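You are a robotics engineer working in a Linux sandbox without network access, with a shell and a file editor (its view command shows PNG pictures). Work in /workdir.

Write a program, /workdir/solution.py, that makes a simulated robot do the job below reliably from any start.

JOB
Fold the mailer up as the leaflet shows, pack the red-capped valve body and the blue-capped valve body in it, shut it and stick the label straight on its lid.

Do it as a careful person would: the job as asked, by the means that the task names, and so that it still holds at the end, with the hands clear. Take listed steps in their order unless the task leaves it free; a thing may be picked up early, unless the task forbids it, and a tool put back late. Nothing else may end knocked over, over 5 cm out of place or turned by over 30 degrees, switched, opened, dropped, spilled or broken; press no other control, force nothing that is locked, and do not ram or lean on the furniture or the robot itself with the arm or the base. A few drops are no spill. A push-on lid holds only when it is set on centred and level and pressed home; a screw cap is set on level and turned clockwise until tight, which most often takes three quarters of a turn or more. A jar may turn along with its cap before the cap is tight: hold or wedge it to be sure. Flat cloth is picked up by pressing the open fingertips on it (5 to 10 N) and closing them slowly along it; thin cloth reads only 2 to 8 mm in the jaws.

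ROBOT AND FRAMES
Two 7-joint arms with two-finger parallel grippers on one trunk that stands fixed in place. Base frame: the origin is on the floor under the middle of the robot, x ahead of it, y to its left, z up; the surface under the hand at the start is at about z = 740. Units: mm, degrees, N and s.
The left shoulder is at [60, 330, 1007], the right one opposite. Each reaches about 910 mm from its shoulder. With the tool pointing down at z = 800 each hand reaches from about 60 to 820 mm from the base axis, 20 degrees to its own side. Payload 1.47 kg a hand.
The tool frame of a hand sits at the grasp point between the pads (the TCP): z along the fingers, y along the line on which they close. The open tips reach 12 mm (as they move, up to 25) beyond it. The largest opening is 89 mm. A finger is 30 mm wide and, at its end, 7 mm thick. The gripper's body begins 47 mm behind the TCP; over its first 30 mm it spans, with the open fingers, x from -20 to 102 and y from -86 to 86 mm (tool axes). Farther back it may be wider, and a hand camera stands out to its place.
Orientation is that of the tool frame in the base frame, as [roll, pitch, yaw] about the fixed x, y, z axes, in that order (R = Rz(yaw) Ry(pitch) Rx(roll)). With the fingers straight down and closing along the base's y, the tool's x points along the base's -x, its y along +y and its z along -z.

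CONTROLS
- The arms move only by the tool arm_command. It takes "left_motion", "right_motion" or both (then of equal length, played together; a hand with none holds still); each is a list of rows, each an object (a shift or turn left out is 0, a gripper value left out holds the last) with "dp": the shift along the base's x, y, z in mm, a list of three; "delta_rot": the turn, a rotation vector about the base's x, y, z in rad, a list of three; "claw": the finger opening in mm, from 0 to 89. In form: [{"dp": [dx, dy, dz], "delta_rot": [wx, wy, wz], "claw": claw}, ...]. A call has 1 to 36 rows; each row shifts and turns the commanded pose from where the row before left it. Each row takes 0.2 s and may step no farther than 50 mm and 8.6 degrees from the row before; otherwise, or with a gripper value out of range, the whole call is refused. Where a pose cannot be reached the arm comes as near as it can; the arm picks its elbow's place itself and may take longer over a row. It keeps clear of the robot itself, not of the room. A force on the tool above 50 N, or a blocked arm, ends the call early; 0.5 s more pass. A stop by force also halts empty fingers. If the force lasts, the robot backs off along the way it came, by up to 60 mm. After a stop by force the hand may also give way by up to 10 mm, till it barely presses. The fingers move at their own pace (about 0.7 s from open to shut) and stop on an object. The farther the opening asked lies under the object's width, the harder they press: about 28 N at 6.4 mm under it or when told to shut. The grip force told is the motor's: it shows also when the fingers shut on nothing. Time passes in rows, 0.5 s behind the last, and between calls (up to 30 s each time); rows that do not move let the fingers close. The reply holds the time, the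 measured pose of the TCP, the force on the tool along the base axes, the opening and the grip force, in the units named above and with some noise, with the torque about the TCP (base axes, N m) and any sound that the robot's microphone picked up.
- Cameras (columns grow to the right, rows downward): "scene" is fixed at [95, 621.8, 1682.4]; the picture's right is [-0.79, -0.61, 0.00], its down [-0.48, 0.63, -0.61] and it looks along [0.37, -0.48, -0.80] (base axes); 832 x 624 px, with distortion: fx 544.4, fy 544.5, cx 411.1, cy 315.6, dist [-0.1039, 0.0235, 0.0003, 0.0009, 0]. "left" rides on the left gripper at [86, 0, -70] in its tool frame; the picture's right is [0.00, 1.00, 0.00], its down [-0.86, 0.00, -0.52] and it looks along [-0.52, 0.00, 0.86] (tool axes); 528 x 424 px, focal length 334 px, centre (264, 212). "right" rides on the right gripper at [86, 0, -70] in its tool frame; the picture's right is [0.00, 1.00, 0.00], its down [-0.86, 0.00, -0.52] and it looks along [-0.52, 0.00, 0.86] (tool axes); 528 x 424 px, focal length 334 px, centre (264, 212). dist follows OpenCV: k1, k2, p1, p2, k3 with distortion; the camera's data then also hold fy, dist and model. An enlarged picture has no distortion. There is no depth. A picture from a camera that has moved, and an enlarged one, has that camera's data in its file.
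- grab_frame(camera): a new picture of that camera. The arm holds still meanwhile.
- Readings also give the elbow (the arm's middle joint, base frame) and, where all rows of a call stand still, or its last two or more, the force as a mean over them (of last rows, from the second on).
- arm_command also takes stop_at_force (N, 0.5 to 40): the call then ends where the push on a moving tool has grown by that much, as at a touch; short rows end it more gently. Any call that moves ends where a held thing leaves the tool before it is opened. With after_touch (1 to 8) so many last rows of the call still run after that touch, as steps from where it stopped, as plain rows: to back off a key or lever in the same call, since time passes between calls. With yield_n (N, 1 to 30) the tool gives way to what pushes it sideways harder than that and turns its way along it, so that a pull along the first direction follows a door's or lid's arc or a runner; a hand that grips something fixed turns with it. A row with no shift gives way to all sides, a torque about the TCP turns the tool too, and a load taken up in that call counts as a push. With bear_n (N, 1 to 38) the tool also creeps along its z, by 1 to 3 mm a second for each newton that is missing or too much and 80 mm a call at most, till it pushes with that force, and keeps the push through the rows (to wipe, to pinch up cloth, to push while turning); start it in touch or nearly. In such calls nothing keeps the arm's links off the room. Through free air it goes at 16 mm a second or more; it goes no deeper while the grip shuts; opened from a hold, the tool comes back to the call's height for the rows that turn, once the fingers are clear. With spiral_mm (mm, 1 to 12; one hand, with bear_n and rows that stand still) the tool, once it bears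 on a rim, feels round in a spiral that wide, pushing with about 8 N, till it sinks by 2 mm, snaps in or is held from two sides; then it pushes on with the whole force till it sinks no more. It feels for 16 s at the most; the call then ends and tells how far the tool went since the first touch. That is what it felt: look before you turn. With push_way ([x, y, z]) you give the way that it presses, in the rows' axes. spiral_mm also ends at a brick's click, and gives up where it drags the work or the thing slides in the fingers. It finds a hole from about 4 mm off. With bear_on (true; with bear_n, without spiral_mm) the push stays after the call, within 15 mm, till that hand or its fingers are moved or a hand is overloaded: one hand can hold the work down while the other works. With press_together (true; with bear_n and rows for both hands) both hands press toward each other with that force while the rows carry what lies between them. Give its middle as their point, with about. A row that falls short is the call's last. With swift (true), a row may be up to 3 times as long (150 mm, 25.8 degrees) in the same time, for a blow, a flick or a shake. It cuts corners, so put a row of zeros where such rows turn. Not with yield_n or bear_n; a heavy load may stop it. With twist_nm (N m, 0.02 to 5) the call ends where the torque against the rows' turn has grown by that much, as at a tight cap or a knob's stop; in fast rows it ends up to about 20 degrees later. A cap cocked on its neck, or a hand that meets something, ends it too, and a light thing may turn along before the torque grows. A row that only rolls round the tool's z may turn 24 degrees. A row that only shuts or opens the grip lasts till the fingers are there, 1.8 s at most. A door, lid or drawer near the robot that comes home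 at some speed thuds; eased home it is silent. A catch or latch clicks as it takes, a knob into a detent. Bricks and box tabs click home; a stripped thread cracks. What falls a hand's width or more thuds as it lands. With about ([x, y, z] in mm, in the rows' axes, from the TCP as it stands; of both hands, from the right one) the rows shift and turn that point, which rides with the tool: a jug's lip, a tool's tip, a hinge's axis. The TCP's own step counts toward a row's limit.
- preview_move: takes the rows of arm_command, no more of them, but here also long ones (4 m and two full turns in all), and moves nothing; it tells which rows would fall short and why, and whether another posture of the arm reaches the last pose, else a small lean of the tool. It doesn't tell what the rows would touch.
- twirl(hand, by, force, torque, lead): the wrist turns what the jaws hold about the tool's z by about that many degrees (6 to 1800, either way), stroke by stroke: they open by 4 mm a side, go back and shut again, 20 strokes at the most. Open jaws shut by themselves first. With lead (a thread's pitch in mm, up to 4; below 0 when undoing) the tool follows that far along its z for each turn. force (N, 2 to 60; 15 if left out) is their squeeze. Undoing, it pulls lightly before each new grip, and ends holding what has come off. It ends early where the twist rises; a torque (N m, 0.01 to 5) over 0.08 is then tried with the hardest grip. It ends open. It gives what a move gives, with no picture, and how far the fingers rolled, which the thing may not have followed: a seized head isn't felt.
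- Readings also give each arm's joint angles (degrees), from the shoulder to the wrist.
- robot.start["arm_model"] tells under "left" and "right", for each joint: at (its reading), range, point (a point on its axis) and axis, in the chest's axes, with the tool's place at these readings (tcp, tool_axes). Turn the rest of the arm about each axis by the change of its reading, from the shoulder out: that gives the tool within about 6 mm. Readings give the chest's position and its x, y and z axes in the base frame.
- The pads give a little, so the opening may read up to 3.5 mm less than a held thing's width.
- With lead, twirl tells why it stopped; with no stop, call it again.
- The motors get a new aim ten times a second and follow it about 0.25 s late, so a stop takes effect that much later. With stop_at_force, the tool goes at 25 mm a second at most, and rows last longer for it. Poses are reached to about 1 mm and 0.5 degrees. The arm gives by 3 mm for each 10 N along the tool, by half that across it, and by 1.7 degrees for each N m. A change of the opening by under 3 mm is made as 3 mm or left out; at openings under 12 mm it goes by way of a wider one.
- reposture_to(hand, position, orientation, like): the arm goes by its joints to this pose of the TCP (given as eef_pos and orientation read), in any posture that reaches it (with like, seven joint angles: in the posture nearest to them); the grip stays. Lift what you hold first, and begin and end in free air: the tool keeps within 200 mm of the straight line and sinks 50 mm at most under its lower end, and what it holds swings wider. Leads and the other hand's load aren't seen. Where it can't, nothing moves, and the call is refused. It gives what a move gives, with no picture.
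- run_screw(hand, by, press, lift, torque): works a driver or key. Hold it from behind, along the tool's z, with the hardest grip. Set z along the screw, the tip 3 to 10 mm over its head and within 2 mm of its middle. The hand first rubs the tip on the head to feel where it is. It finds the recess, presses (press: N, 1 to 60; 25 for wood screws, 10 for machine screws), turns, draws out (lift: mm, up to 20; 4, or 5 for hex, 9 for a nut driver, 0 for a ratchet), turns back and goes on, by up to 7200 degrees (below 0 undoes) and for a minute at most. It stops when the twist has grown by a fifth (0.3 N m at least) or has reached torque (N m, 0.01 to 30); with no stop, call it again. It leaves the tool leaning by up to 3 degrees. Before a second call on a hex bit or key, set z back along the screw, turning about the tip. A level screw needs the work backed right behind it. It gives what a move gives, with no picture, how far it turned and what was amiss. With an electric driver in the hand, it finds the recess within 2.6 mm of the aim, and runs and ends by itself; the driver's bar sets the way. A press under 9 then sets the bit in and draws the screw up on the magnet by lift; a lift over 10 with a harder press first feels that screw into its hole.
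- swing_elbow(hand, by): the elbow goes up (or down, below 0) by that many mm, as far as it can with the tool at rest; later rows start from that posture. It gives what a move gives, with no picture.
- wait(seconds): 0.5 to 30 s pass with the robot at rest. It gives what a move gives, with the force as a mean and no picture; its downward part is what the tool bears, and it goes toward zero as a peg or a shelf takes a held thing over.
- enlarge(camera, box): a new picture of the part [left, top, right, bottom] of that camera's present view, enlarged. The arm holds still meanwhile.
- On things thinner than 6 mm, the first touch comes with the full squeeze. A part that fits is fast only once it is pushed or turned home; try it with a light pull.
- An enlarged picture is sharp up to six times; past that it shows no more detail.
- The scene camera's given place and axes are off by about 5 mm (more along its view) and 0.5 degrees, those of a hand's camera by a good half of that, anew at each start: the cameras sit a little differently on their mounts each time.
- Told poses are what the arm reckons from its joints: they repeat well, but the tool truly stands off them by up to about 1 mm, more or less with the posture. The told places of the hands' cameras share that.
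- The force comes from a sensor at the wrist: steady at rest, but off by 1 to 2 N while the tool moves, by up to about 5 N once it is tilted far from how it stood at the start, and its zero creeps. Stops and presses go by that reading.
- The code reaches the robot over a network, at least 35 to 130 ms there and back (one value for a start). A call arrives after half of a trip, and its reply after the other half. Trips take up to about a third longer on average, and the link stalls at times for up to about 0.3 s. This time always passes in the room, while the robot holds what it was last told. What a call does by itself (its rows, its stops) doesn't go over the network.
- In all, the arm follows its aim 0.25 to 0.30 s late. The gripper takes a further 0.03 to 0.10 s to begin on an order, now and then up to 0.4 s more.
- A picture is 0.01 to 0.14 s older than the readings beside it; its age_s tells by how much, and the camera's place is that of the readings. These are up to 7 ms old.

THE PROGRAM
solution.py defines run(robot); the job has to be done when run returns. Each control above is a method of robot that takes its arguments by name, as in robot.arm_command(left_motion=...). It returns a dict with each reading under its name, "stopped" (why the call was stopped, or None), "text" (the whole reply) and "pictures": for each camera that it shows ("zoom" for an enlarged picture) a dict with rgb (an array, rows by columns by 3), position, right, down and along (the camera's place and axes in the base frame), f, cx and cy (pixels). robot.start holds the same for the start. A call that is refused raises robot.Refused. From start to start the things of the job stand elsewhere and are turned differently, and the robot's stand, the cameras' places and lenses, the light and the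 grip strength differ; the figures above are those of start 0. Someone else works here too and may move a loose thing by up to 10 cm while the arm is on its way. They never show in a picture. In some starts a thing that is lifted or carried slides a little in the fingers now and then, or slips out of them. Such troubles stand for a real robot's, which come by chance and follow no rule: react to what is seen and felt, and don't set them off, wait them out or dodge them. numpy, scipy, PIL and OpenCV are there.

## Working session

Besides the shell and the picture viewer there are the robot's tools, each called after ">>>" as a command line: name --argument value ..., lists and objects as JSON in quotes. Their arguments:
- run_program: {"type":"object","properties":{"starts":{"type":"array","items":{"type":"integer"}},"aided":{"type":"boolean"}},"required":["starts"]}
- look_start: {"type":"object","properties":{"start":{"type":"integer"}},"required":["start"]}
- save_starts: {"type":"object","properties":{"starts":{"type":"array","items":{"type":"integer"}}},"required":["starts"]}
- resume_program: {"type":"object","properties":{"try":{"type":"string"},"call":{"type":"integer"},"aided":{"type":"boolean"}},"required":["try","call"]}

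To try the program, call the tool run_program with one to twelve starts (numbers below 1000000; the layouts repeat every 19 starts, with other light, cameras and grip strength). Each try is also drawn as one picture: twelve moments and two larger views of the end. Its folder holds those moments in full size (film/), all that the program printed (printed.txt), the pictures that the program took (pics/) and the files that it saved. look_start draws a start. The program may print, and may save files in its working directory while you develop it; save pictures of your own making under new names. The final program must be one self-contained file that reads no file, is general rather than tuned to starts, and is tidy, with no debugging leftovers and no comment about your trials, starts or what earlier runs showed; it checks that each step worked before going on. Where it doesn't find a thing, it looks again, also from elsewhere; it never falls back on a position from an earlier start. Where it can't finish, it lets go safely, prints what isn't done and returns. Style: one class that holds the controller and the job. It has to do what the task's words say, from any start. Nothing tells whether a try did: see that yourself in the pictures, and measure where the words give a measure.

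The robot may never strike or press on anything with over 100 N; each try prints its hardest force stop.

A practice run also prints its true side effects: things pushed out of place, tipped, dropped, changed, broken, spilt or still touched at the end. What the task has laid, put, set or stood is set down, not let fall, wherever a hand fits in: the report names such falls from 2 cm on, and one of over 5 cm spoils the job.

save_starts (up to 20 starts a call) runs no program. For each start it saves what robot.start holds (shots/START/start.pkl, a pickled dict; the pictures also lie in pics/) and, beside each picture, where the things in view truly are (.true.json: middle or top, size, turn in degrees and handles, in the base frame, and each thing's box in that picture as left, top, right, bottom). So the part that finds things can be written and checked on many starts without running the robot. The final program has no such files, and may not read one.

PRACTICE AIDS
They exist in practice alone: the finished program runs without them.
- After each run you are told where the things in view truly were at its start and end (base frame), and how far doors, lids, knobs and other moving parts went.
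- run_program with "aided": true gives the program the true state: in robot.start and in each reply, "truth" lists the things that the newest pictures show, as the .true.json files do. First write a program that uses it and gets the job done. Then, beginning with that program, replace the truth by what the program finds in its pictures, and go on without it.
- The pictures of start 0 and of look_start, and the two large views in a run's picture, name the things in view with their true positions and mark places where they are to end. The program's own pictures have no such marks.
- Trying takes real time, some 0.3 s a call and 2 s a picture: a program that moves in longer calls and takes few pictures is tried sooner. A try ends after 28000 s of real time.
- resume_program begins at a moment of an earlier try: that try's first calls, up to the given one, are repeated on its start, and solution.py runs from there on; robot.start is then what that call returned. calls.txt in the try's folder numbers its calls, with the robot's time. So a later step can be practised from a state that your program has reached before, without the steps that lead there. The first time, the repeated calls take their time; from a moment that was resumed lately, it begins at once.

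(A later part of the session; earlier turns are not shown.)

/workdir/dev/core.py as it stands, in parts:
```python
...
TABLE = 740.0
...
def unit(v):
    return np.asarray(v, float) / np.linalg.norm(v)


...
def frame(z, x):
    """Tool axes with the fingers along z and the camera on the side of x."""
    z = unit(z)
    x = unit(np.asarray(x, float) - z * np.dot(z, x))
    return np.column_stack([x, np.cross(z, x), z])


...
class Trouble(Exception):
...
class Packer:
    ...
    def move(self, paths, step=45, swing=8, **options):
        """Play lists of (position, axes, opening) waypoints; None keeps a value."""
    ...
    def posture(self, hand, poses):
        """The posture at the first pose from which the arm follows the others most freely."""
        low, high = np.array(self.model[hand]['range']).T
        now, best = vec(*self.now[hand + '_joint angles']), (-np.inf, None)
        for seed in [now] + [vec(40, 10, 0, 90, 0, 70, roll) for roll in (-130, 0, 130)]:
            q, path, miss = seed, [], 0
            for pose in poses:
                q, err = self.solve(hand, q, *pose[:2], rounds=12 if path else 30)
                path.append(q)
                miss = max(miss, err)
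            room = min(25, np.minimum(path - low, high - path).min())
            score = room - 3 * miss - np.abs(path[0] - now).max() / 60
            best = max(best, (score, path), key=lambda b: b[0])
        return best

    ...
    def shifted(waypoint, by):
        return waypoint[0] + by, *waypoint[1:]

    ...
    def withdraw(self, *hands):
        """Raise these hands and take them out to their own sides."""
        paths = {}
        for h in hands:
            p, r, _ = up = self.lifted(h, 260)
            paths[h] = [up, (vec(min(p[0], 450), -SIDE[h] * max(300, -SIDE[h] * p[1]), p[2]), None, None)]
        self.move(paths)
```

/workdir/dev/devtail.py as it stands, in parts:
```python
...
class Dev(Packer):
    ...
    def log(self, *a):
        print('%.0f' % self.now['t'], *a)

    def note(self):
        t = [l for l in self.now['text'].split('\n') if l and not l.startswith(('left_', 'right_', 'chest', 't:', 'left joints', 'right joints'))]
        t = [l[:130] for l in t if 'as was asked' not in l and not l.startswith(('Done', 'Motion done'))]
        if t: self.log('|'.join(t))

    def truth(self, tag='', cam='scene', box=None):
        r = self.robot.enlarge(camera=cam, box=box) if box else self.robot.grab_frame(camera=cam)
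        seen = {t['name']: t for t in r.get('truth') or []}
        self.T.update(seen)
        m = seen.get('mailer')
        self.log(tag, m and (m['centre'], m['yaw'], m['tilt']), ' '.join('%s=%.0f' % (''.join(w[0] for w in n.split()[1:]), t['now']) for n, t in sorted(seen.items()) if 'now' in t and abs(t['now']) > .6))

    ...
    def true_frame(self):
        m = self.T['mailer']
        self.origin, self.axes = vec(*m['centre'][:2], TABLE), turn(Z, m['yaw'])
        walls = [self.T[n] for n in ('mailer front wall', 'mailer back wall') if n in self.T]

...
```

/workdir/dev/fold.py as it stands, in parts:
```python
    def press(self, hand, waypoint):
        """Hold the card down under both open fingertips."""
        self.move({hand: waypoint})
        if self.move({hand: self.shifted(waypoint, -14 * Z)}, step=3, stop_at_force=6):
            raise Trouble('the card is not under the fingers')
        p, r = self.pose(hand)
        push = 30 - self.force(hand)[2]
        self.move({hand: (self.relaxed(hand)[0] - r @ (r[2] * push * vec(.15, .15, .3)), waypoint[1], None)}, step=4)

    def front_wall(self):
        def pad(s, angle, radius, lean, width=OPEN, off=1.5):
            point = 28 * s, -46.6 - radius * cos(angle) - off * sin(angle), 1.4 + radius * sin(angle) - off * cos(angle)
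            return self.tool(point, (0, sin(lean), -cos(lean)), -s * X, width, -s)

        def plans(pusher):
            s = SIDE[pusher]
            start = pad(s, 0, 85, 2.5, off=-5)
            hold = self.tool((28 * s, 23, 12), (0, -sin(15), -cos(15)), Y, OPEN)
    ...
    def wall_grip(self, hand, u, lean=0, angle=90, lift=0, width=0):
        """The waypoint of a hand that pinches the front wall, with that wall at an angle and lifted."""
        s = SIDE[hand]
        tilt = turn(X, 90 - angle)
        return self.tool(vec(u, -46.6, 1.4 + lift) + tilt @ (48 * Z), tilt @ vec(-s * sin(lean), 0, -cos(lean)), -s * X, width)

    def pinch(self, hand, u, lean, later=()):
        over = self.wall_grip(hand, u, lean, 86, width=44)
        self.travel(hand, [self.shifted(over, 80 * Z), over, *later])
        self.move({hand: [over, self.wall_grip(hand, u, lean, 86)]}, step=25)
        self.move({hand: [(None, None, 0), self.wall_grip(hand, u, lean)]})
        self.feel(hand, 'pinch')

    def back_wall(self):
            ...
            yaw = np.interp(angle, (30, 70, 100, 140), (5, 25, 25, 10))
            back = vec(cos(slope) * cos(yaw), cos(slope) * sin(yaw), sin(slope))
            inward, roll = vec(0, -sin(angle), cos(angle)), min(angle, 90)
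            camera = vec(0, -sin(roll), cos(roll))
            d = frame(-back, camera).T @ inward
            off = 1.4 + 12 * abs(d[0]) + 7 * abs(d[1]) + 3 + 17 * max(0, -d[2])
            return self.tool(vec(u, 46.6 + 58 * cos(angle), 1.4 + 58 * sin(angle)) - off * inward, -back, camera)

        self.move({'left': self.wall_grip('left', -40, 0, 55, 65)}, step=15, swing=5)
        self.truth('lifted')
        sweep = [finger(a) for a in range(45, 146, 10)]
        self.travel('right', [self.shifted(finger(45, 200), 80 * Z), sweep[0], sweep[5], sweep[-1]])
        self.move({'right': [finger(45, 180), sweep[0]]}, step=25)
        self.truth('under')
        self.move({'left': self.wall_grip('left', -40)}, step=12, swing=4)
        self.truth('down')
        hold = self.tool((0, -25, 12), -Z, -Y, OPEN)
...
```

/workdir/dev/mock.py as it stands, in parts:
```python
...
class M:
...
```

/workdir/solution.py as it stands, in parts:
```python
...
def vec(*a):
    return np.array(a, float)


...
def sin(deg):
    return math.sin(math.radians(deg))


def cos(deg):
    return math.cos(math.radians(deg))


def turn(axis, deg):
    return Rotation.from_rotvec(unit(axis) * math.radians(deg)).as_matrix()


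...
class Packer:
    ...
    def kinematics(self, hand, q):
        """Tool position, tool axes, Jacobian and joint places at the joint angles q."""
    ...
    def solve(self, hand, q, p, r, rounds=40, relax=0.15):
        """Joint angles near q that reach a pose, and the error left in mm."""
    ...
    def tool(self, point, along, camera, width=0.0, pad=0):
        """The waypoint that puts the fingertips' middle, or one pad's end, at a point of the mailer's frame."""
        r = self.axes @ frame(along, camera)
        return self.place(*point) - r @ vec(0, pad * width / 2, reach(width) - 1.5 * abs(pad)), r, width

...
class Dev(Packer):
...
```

```bash
cd /workdir; cat > dev/ikx.py <<'E'
import sys,runpy,numpy as np
sys.path.insert(0,'/workdir/dev')
from mock import M
g=runpy.run_path('/workdir/solution.py'); globals().update(g)
b=Dev(M(0))
def explore(hand,poses,n=60,top=4):
    low, high = np.array(b.model[hand]['range']).T; rng=np.random.default_rng(0); res={}
    for k in range(n):
        q=vec(40,10,rng.uniform(-60,60),90,rng.uniform(-170,170),rng.uniform(-80,120),rng.uniform(-170,170)); path=[];miss=0
        for pose in poses:
            q,err=b.solve(hand,q,*pose[:2],rounds=14 if path else 40); path.append(q); miss=max(miss,err)
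        room=np.minimum(path-low,high-path).min()
        key=tuple(np.round(path[0]/40).astype(int))
        if miss<3 and room>res.get(key,(-1,))[0]: res[key]=(room,path,min(b.kinematics(hand,q)[3][3][2] for q in path))
    for room,path,e in sorted(res.values(),key=lambda r:-r[0])[:top]:
        print('  room %.0f elbow z %.0f'%(room,e),np.round(path[0]).astype(int),np.round(path[len(path)//2]).astype(int),np.round(path[-1]).astype(int))
E
cat > /tmp/t.py <<'E'
exec(open('/workdir/dev/ikx.py').read())
for o in ((400,0),(470,80)):
  b.origin,b.axes=vec(*o,740),turn(Z,-90)
  for name,cam in (('cam inward',lambda a:vec(0,-sin(min(a,90)),cos(min(a,90)))),('cam up',lambda a:vec(0,0,1)),('up->back',lambda a:vec(0,sin(np.interp(a,(45,100),(-30,60))),cos(np.interp(a,(45,100),(-30,60)))))):
    def finger(angle, u=88):
        slope = np.interp(angle, (45, 90), (24, 42)); yaw = np.interp(angle, (30, 70, 100, 140), (5, 25, 25, 10))
        back = vec(cos(slope) * cos(yaw), cos(slope) * sin(yaw), sin(slope))
        return b.tool(vec(u, 46.6 + 58 * cos(angle), 1.4 + 58 * sin(angle)), -back, cam(angle))
    print(o,name); explore('right',[finger(a) for a in range(45,146,20)],top=3)
  for cam in (-1,1):
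    print(o,'peg cam',cam); explore('right',[b.tool((u,v,12),(-1,0,-1),(0,cam,0)) for u,v in((140,70),(110,10),(80,10))],top=3)
  print('roll'); explore('right',[b.tool((u,0,z),(-sin(l),0,-cos(l)),(0,-1,0)) for u,z,l in((240,60,55),(110,130,45),(80,80,20),(100,40,0))],top=3)
E
python3 /tmp/t.py
```

```text
(400, 0) cam inward
  room 22 elbow z 965 [-41  96  80  81 153 -59  48] [-38  79  78  96 148 -58  29] [-51  79  81 118 136 -41  40]
  room 13 elbow z 1090 [   2   64   -5   87 -111  -79  -16] [  16   48  -16  100 -120  -72  -44] [  13   40  -13  122 -108  -60  -63]
  room 13 elbow z 936 [ 113  -93 -107  121  -32   45 -129] [ 112 -103  -93  127  -62   69 -135] [ 102  -96 -104  142  -70   50 -133]
(400, 0) cam up
  room 25 elbow z 1218 [  -6   35    9  118   66   69 -150] [   4   19    7  128   54   60 -141] [   8   13    6  141   71   50 -147]
  room 22 elbow z 965 [-41  96  80  81 153 -59  92] [-38  78  77  95 149 -57 102] [-51  77  80 118 138 -41 122]
  room 20 elbow z 971 [ 114  -87 -109  122  -25   43  -90] [112 -96 -96 127 -56  63 -64] [ 103  -92 -105  142  -67   46  -51]
(400, 0) up->back
  room 18 elbow z 952 [ 111  -98 -105  121  -39   48 -110] [ 114  -83 -100  129  -44   53    8] [ 105  -81 -107  143  -58   37   15]
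  room 12 elbow z 1090 [   2   64   -5   87 -110  -79   -2] [  19   48  -20  100 -117  -74  108] [  14   40  -14  123 -108  -61   92]
  room 4 elbow z 966 [-41  96  80  81 154 -59  61] [-34  69  66  94 165 -54 169] [-46  65  68 115 163 -35 171]
(400, 0) peg cam -1
  room 40 elbow z 1180 [  -1   44   -6  113 -113  -55  -62] [   3   38   -7  130 -103  -51  -73] [  9  38  -8 130 -99 -50 -73]
  room 40 elbow z 1055 [-52  78  77 109 135 -42  33] [-56  74  79 126 128 -33  47] [-51  74  80 126 121 -32  57]
  room 36 elbow z 1263 [  8  20  -2 134  72  48 125] [ 11  14   3 145  81  44 121] [ 14  15   4 143  84  41 122]
(400, 0) peg cam 1
  room 37 elbow z 1244 [ 52  30 -48 133  85  67 -58] [ 37  15 -23 144  84  49 -60] [ 27  15  -9 143  86  44 -58]
  room 36 elbow z 1263 [ 13  21  -7 134  73  50 -55] [ 13  14   0 145  81  44 -59] [ 15  15   3 143  85  42 -58]
  room 35 elbow z 1177 [   7   45  -15  113 -108  -60  116] [   8   38  -12  130 -101  -54  106] [ 11  38 -10 130 -98 -52 107]
roll
  room 30 elbow z 1034 [-79  83  81 120 145 -51  15] [-32  45  79 117 138 -45  66] [ -5  41  56 109 138 -53  71]
  room 21 elbow z 1198 [ -12   40  -15  125 -117  -71  -78] [  35   20  -17  117 -142  -43   -9] [  60   33  -36  107 -154  -48   11]
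  room 20 elbow z 1200 [ -24   39   -1  123 -124  -64  -73] [  32   20  -14  117 -144  -43   -7] [  59   33  -35  107 -155  -48   12]
(470, 80) cam inward
  room 4 elbow z 900 [ 131 -111  -94  101  -51   54 -116] [ 134 -112  -84  107  -70   74 -131] [ 123 -106  -97  123  -77   55 -126]
  room 1 elbow z 1178 [ 10  45   1  99  73  71 174] [ 15  32   3 108  56  61 153] [ 16  25   6 124  71  47 139]
  room 0 elbow z 1122 [ -30   61   51  103   32   45 -167] [ -36   56   63  112    0   42 -172] [ -46   63   67  129  -20   22 -160]
(470, 80) cam up
  room 36 elbow z 1175 [   0   46   14  100   66   65 -139] [  10   32    9  108   53   59 -131] [  12   25   10  124   70   46 -137]
  room 35 elbow z 1176 [   2   45   11   99   68   67 -140] [  10   32    9  108   53   59 -131] [  13   25   10  124   70   46 -137]
  room 5 elbow z 897 [ 131 -111  -94  101  -52   54  -71] [ 134 -111  -84  107  -69   73  -57] [ 123 -106  -97  123  -77   54  -43]
(470, 80) up->back
  room 8 elbow z 916 [ 131 -106  -97  102  -46   51 -104] [ 133 -107  -87  107  -66   70   21] [ 123 -106  -97  123  -77   54   30]
  room 7 elbow z 1171 [  -7   47   22  100   61   61 -168] [ 13  32   5 108  54  60 -52] [ 14  25   8 124  70  47 -65]
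  room 7 elbow z 1172 [  -5   47   20  100   62   62 -168] [ 13  32   5 108  54  60 -52] [ 14  25   8 124  70  47 -65]
(470, 80) peg cam -1
  room 39 elbow z 1232 [ 13  31   3 118  71  44 136] [ 15  25   7 127  80  39 131] [ 19  26   8 125  81  37 133]
  room 36 elbow z 1039 [-31  81  75  85 139 -45  31] [-35  76  76 104 132 -35  45] [-31  77  77 102 128 -35  52]
  room 36 elbow z 1132 [  13   55  -12   89 -109  -59  -46] [  18   47  -12  108 -101  -54  -56] [ 23  48 -13 106 -98 -53 -54]
(470, 80) peg cam 1
  room 54 elbow z 1226 [ 35  33 -22 117  81  55 -47] [ 28  25  -7 127  83  44 -50] [ 25  26   1 125  83  40 -47]
  room 54 elbow z 1229 [ 30  32 -16 117  79  53 -47] [ 25  25  -4 127  82  43 -49] [ 23  26   3 125  83  39 -47]
  room 54 elbow z 1232 [ 15  31   1 117  72  45 -45] [ 17  25   6 127  80  39 -49] [ 19  26   7 125  82  37 -47]
roll
  room 31 elbow z 1144 [ -10   44   -2  112 -114  -64  -64] [  44   39  -26   89 -136  -54   -1] [  58   55  -40   74 -144  -64   14]
  room 29 elbow z 1036 [-60  83  81 107 146 -47  20] [ -8  53  65  89 140 -53  61] [ 13  57  48  75 137 -66  64]
  room 29 elbow z 1029 [-60  84  82 107 143 -47  23] [ -8  54  65  89 139 -53  61] [ 13  57  48  75 137 -66  64]
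```

```bash
cd /workdir; python3 - <<'E'
s=open('dev/core.py').read()
s=s.replace("[vec(40, 10, 0, 90, 0, 70, roll) for roll in (-130, 0, 130)]","[vec(30, 20, 0, 110, bend, 60, roll) for bend in (-60, 60) for roll in (-130, 0, 130)]")
s=s.replace("""            score = room - 3 * miss - np.abs(path[0] - now).max() / 60
""","""            elbow = min(self.kinematics(hand, q)[3][3, 2] for q in path)
            score = room - 3 * miss - max(0, TABLE + 400 - elbow) / 3 - np.abs(path[0] - now).max() / 60
""")
open('dev/core.py','w').write(s)
s=open('dev/fold.py').read()
a=s.index("        if self.move({hand: self.shifted(waypoint, -14 * Z)}"); b=s.index("    def front_wall")
s=s[:a]+"""        way = unit(2 * waypoint[1][:, 2] - Z)
        self.move({hand: [(None, None, None)] * 7}, bear_n=33, push_way=way.tolist(), bear_on=True)

"""+s[b:]
a=s.index("            slope = np.interp"); b=s.index("        self.move({'left': self.wall_grip('left', -40, 0, 55, 65)}")
s=s[:a]+"""            slope = np.interp(angle, (45, 100), (24, 33))
            back = vec(cos(slope) * cos(30), cos(slope) * sin(30), sin(slope))
            inward = vec(0, -sin(angle), cos(angle))
            d = frame(-back, Z).T @ inward
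            off = 3.4 + 12 * abs(d[0]) + 7 * abs(d[1])
            return self.tool(vec(u, 46.6 + 58 * cos(angle), 1.4 + 58 * sin(angle)) - off * inward, -back, Z)

"""+s[b:]
open('dev/fold.py','w').write(s)
s=open('dev/devtail.py').read()
s=s.replace("('Done', 'Motion done')","('Done', 'Motion done', 'stops so far')")
s=s.replace("        if t: self.log('|'.join(t))","        if t: self.log('|'.join(t))\n        if any('passed its limit' in l or 'blocked' in l for l in t): raise Trouble('force')")
open('dev/devtail.py','w').write(s)
E
cat > dev/e2.py <<'E'


def run(robot):
  try:
    b = Dev(robot); b.withdraw('left','right'); b.truth(); b.true_frame()
    b.front_wall(); b.true_frame()
    b.pinch('left', -40, 0)
    b.back_wall()
  except (Trouble, robot.Refused) as e: print('TROUBLE', e)
E
dev/mk core.py fold.py devtail.py const.py e2.py; python3 dev/mock.py 0| grep -i -E "travel|error|line"
```

```text
2 travel left 22 [41.6 29.9 -2.4 92.1 11.1 70.2 33.5]
8 travel right 23 [ 47.6  -9.    2.7 146.7  -2.3  40.8 -37. ]
38 travel left 24 [ 45.7  -1.1  -1.  131.9  -3.8  46.3 -43.7]
46 travel right 23 [ -17.    43.6    7.8   88.1   41.4   97.5 -141.9]
```

>>> run_program --starts '[0]' --aided true

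```text
start 0: the program ran to its end; ended at 12 s after 6 calls; force stops 0; side effects: fo box is still touched; picture: runs/024_start0/film.png
truly, at the start (base frame, mm): mailer middle [433.0, -18.0, 741.0], turned -91.0 degrees; red-capped valve body middle [501.0, 235.0, 767.0], turned 120.0 degrees; mailer inside top [437.0, -18.0, 743.0], turned -91.0 degrees; blue-capped valve body middle [385.0, 436.0, 767.0], turned 178.0 degrees; label middle [450.0, -371.0, 815.0], turned -93.0 degrees; mailer left inner wall middle [438.0, 209.0, 741.0], turned to -0.0 degrees (shut 90.0, open 0.0); mailer left wall top middle [437.0, 169.0, 741.0], turned to -0.0 degrees (shut 90.0, open 0.0); mailer right outer wall middle [429.0, -164.0, 741.0], turned to -0.0 degrees (shut 90.0, open 0.0); mailer left outer wall middle [436.0, 128.0, 741.0], turned to -0.0 degrees (shut 90.0, open 0.0); mailer right back ear middle [512.0, -145.0, 741.0], turned to 0.0 degrees (shut 90.0, open 0.0); mailer right wall top middle [428.0, -204.0, 741.0], turned to 0.0 degrees (shut 90.0, open 0.0); mailer left front ear middle [353.0, 110.0, 741.0], turned to -0.0 degrees (shut 90.0, open 0.0); mailer right front ear middle [347.0, -141.0, 741.0], turned to -0.0 degrees (shut 90.0, open 0.0); mailer right inner wall middle [427.0, -244.0, 741.0], turned to 0.0 degrees (shut 90.0, open 0.0); mailer left back ear middle [518.0, 106.0, 741.0], turned to 0.0 degrees (shut 90.0, open 0.0); mailer back wall middle [517.0, -20.0, 741.0], turned to -0.0 degrees (shut 90.0, open 0.0)
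truly, at the end (base frame, mm): mailer middle [431.0, -17.0, 742.0], turned -92.0 degrees; red-capped valve body middle [501.0, 235.0, 767.0], turned 120.0 degrees; mailer inside top [435.0, -17.0, 743.0], turned -92.0 degrees; blue-capped valve body middle [385.0, 436.0, 767.0], turned 178.0 degrees; label middle [450.0, -371.0, 815.0], turned -93.0 degrees; mailer back wall middle [515.0, -20.0, 742.0], turned to 0.0 degrees (shut 90.0, open 0.0); mailer right back ear middle [510.0, -145.0, 742.0], turned to 0.1 degrees (shut 90.0, open 0.0); mailer front wall middle [347.0, -15.0, 742.0], turned to -0.0 degrees (shut 90.0, open 0.0); mailer right outer wall middle [427.0, -163.0, 742.0], turned to 0.0 degrees (shut 90.0, open 0.0); mailer lid middle [598.0, -22.0, 742.0], turned to -0.0 degrees (shut 90.0, open 0.0); mailer right front ear middle [345.0, -140.0, 742.0], turned to 0.0 degrees (shut 90.0, open 0.0); mailer right wall top middle [426.0, -204.0, 742.0], turned to -0.0 degrees (shut 90.0, open 0.0); mailer right lid wing middle [592.0, -146.0, 742.0], turned to 0.0 degrees (shut 90.0, open 0.0); mailer left back ear middle [517.0, 106.0, 742.0], turned to 0.0 degrees (shut 90.0, open 0.0); mailer left outer wall middle [435.0, 129.0, 742.0], turned to 0.0 degrees (shut 90.0, open 0.0); mailer left front ear middle [352.0, 110.0, 742.0], turned to 0.0 degrees (shut 90.0, open 0.0)
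truly, parts that move: mailer left inner wall turns from 90 (shut) to 0 (open) degrees: -0 at the start, -0 to -0 on the way, -0 at the end; mailer left wall top turns from 90 (shut) to 0 (open) degrees: -0 at the start, -0 to -0 on the way, -0 at the end; mailer right outer wall turns from 90 (shut) to 0 (open) degrees: -0 at the start, -0 to -0 on the way, 0 at the end; mailer left outer wall turns from 90 (shut) to 0 (open) degrees: -0 at the start, -0 to -0 on the way, 0 at the end; mailer right back ear turns from 90 (shut) to 0 (open) degrees: 0 at the start, 0 to 0.1 on the way, 0.1 at the end; mailer right wall top turns from 90 (shut) to 0 (open) degrees: 0 at the start, 0 to 0 on the way, -0 at the end; mailer left front ear turns from 90 (shut) to 0 (open) degrees: -0 at the start, -0 to -0 on the way, 0 at the end; mailer right front ear turns from 90 (shut) to 0 (open) degrees: -0 at the start, -0 to -0 on the way, 0 at the end
2  ([433.0, -18.0, 741.0], -91.0, 0) 
2 ease 23 22 120
2 ease 22 23 121
2 travel left 22 [41.6 29.9 -2.4 92.1 11.1 70.2 33.5]
10  l [29.9 22.5  5.2] F [-7.4 -7.  33.4] w 89.5
10 travel right 23 [ 47.6  -9.    2.7 146.7  -2.3  40.7 -37.1]
12 the left wrist leant on something, up to 27 N|stopped (left hand): the arm was blocked (hand on something outside); the commanded pose is now the measured one
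TROUBLE force
```

```bash
cd /workdir && ls -la . dev && cat dev/core.py
```

```text
.:
total 52
drwxr-xr-x  8 agent agent  4096 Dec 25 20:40 .
drwxr-xr-x 22 root  root   4096 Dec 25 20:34 ..
drwxr-xr-x  2 agent agent  4096 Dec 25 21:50 __pycache__
drwxr-xr-x  2 agent agent  4096 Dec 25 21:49 dev
drwxr-xr-x  2 agent agent  4096 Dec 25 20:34 pics
drwxr-xr-x 25 agent agent  4096 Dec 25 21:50 runs
drwxr-xr-x 21 agent agent  4096 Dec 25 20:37 shots
-rw-r--r--  1 agent agent 18092 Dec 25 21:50 solution.py
drwxr-xr-x  3 agent agent  4096 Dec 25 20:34 start0

dev:
total 76
drwxr-xr-x 2 agent agent 4096 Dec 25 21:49 .
drwxr-xr-x 8 agent agent 4096 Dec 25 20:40 ..
-rw-r--r-- 1 agent agent 4135 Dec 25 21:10 base.py
-rw-r--r-- 1 agent agent 1739 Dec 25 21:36 const.py
-rw-r--r-- 1 agent agent 9051 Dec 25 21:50 core.py
-rw-r--r-- 1 agent agent 1992 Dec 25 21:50 devtail.py
-rw-r--r-- 1 agent agent 1021 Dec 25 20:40 e1.py
-rw-r--r-- 1 agent agent  240 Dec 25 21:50 e2.py
-rw-r--r-- 1 agent agent 5070 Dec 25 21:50 fold.py
-rw-r--r-- 1 agent agent 1007 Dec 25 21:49 ikx.py
-rw-r--r-- 1 agent agent 1740 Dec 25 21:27 lay.py
-rwxr-xr-x 1 agent agent   93 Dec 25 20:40 mk
-rw-r--r-- 1 agent agent 1920 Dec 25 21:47 mock.py
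-rw-r--r-- 1 agent agent  535 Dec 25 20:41 mont.py
-rw-r--r-- 1 agent agent 1296 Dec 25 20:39 u.py
import math

import cv2
import numpy as np
from scipy.spatial.transform import Rotation

HANDS = ('left', 'right')
SIDE = {'left': -1, 'right': 1}
OTHER = {'left': 'right', 'right': 'left'}
OPEN = 89.0
TABLE = 740.0


def vec(*a):
    return np.array(a, float)


def unit(v):
    return np.asarray(v, float) / np.linalg.norm(v)


def sin(deg):
    return math.sin(math.radians(deg))


def cos(deg):
    return math.cos(math.radians(deg))


def turn(axis, deg):
    return Rotation.from_rotvec(unit(axis) * math.radians(deg)).as_matrix()


def frame(z, x):
    """Tool axes with the fingers along z and the camera on the side of x."""
    z = unit(z)
    x = unit(np.asarray(x, float) - z * np.dot(z, x))
    return np.column_stack([x, np.cross(z, x), z])


def reach(width):
    """How far the fingertips stand beyond the TCP at this opening."""
    return math.sqrt(55 ** 2 - (width / 2 - 9) ** 2) - 29.9


X, Y, Z = np.eye(3)


class Trouble(Exception):
    pass


class Packer:
    def __init__(self, robot):
        self.robot = robot
        self.now = robot.start
        self.model = MODEL(robot)
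        self.aim = {h: self.relaxed(h) for h in HANDS}
        self.origin, self.axes = vec(0, 0, TABLE), np.eye(3)
        self.heard = ''

    # ---------------------------------------------------------------- arms

    def pose(self, hand):
        return (vec(*self.now[hand + '_eef_pos']),
                Rotation.from_euler('xyz', self.now[hand + '_orientation'], degrees=True).as_matrix())

    def force(self, hand):
        return vec(*self.now[hand + '_wrist_force'])

    def relaxed(self, hand):
        """The commanded pose, reckoned from the measured one and the arm's give."""
        p, r = self.pose(hand)
        f = r.T @ self.force(hand)
        if np.linalg.norm(f) < 2:
            return p, r
        give = Rotation.from_rotvec(-math.radians(1.7) * vec(*self.now[hand + '_moment']))
        return p - r @ (f * vec(.15, .15, .3)), give.as_matrix() @ r

    def move(self, paths, step=45, swing=8, **options):
        """Play lists of (position, axes, opening) waypoints; None keeps a value."""
        paths = {h: p if isinstance(p, list) else [p] for h, p in paths.items()}
        rows, goal = {h: [] for h in paths}, dict(self.aim)
        for i in range(max(map(len, paths.values()))):
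            legs = {}
            for h, path in paths.items():
                p, r, width = path[min(i, len(path) - 1)]
                p, r = goal[h][0] if p is None else p, goal[h][1] if r is None else r
                legs[h] = p - goal[h][0], Rotation.from_matrix(r @ goal[h][1].T).as_rotvec(), width
                goal[h] = p, r
            n = max(1, *(math.ceil(max(np.linalg.norm(d) / step, np.degrees(np.linalg.norm(w)) / swing) - 1e-6)
                         for d, w, _ in legs.values()))
            for h, (d, w, width) in legs.items():
                row = {'dp': (d / n).tolist(), 'delta_rot': (w / n).tolist()}
                rows[h] += [row if width is None else dict(row, claw=float(width))] * n
        for first in range(0, max(map(len, rows.values())), 36):
            self.now = self.robot.arm_command(**{h + '_motion': rows[h][first:first + 36] for h in rows}, **options)
            self.heard += self.now['text']
            self.note()
            if self.now['stopped']:
                break
        exact = not self.now['stopped'] and 'bear_n' not in options
        for h in paths:
            got = self.relaxed(h)
            there = (np.linalg.norm(got[0] - goal[h][0]) < 5 and
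                     Rotation.from_matrix(got[1] @ goal[h][1].T).magnitude() < 0.06)
            self.aim[h] = goal[h] if exact and there else got
            if exact and not there:
                self.log('SHORT', h, got[0] - goal[h][0], self.now[h + '_joint angles'])
        return not self.now['stopped']

    def wait(self, seconds):
        self.now = self.robot.wait(seconds=seconds)

    def kinematics(self, hand, q):
        """Tool position, tool axes, Jacobian and joint places at the joint angles q."""
        m = self.model[hand]
        r, t, points, axes = np.eye(3), vec(*self.now['chest position']), [], []
        steps = Rotation.from_rotvec(np.array(m['axis']) * np.radians(q - m['at'])[:, None]).as_matrix()
        for point, axis, step in zip(np.array(m['point']), m['axis'], steps):
            points.append(r @ point + t)
            axes.append(r @ axis)
            t = t + r @ (point - step @ point)
            r = r @ step
        p, points, axes = r @ m['tcp'] + t, np.array(points), np.array(axes)
        return p, r @ np.array(m['tool_axes']).T, np.vstack([np.cross(axes, p - points).T / 300, axes.T]), points

    def solve(self, hand, q, p, r, rounds=40, relax=0.15):
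        """Joint angles near q that reach a pose, and the error left in mm."""
        low, high = np.array(self.model[hand]['range']).T
        for i in range(rounds):
            at, axes, jac, _ = self.kinematics(hand, q)
            err = np.r_[(p - at) / 300, Rotation.from_matrix(r @ axes.T).as_rotvec()]
            inverse = jac.T @ np.linalg.inv(jac @ jac.T + 2e-3 * np.eye(6))
            pull = -relax * (i < rounds - 5) * (q * vec(0, 0, 1, 0, .3, 0, 0) + 60 * ((2 * q - low - high) / (high - low)) ** 9)
            dq = np.degrees(inverse @ err) + pull - inverse @ jac @ pull
            q = np.clip(q + dq / max(1, np.abs(dq).max() / 25), low, high)
        return q, 300 * np.linalg.norm(err)

    def posture(self, hand, poses):
        """The posture at the first pose from which the arm follows the others most freely."""
        low, high = np.array(self.model[hand]['range']).T
        now, best = vec(*self.now[hand + '_joint angles']), (-np.inf, None)
        for seed in [now] + [vec(30, 20, 0, 110, bend, 60, roll) for bend in (-60, 60) for roll in (-130, 0, 130)]:
            q, path, miss = seed, [], 0
            for pose in poses:
                q, err = self.solve(hand, q, *pose[:2], rounds=12 if path else 30)
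                path.append(q)
                miss = max(miss, err)
            room = min(25, np.minimum(path - low, high - path).min())
            elbow = min(self.kinematics(hand, q)[3][3, 2] for q in path)
            score = room - 3 * miss - max(0, TABLE + 400 - elbow) / 3 - np.abs(path[0] - now).max() / 60
            best = max(best, (score, path), key=lambda b: b[0])
        return best

    def gap(self, angles):
        """The least distance between the two arms' links at these joint angles."""
        links = []
        for hand, q in angles.items():
            p, r, _, joints = self.kinematics(hand, q)
            knots = [joints[0], joints[3], joints[5], p - 247 * r[:, 2], p - 150 * r[:, 2]]
            links.append(np.vstack([np.linspace(a, b, 8) for a, b in zip(knots, knots[1:])]))
        return np.linalg.norm(links[0][:, None] - links[1], axis=2).min()

    def ease(self, plans):
        """How freely both arms can follow their lists of poses side by side."""
        (a, first), (b, second) = (self.posture(h, plans[h]) for h in HANDS)
        gap = min(self.gap({'left': p, 'right': q}) for p in first[1:] for q in second[1:])
        self.log('ease', round(a), round(b), round(gap))
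        return min(a, b, (gap - 140) / 2)

    def travel(self, hand, poses):
        """Go through free air to the first pose, in a posture that suits the ones after it."""
        p, r, width = poses[0]
        score, (q, *_) = self.posture(hand, poses)
        self.log('travel', hand, round(score), q)
        if width is not None and abs(self.now[hand + '_width'] - width) > 3:
            self.move({hand: (None, None, width)})
        self.now = self.robot.reposture_to(hand=hand, position=p.tolist(), like=q.tolist(),
                                           orientation=Rotation.from_matrix(r).as_euler('xyz', degrees=True).tolist())
        self.note()
        self.aim[hand] = p, r

    # ---------------------------------------------------------------- the mailer's frame

    def place(self, u, v, z):
        return self.origin + self.axes @ vec(u, v, z)

    def local(self, p):
        return self.axes.T @ (p - self.origin)

    def tool(self, point, along, camera, width=0.0, pad=0):
        """The waypoint that puts the fingertips' middle, or one pad's end, at a point of the mailer's frame."""
        r = self.axes @ frame(along, camera)
        return self.place(*point) - r @ vec(0, pad * width / 2, reach(width) - 1.5 * abs(pad)), r, width

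    @staticmethod
    def shifted(waypoint, by):
        return waypoint[0] + by, *waypoint[1:]

    def lifted(self, hand, height, width=None):
        p, r = self.aim[hand]
        return vec(p[0], p[1], max(p[2], TABLE + height)), r, width

    def withdraw(self, *hands):
        """Raise these hands and take them out to their own sides."""
        paths = {}
        for h in hands:
            p, r, _ = up = self.lifted(h, 260)
            paths[h] = [up, (vec(min(p[0], 450), -SIDE[h] * max(300, -SIDE[h] * p[1]), p[2]), None, None)]
        self.move(paths)
```

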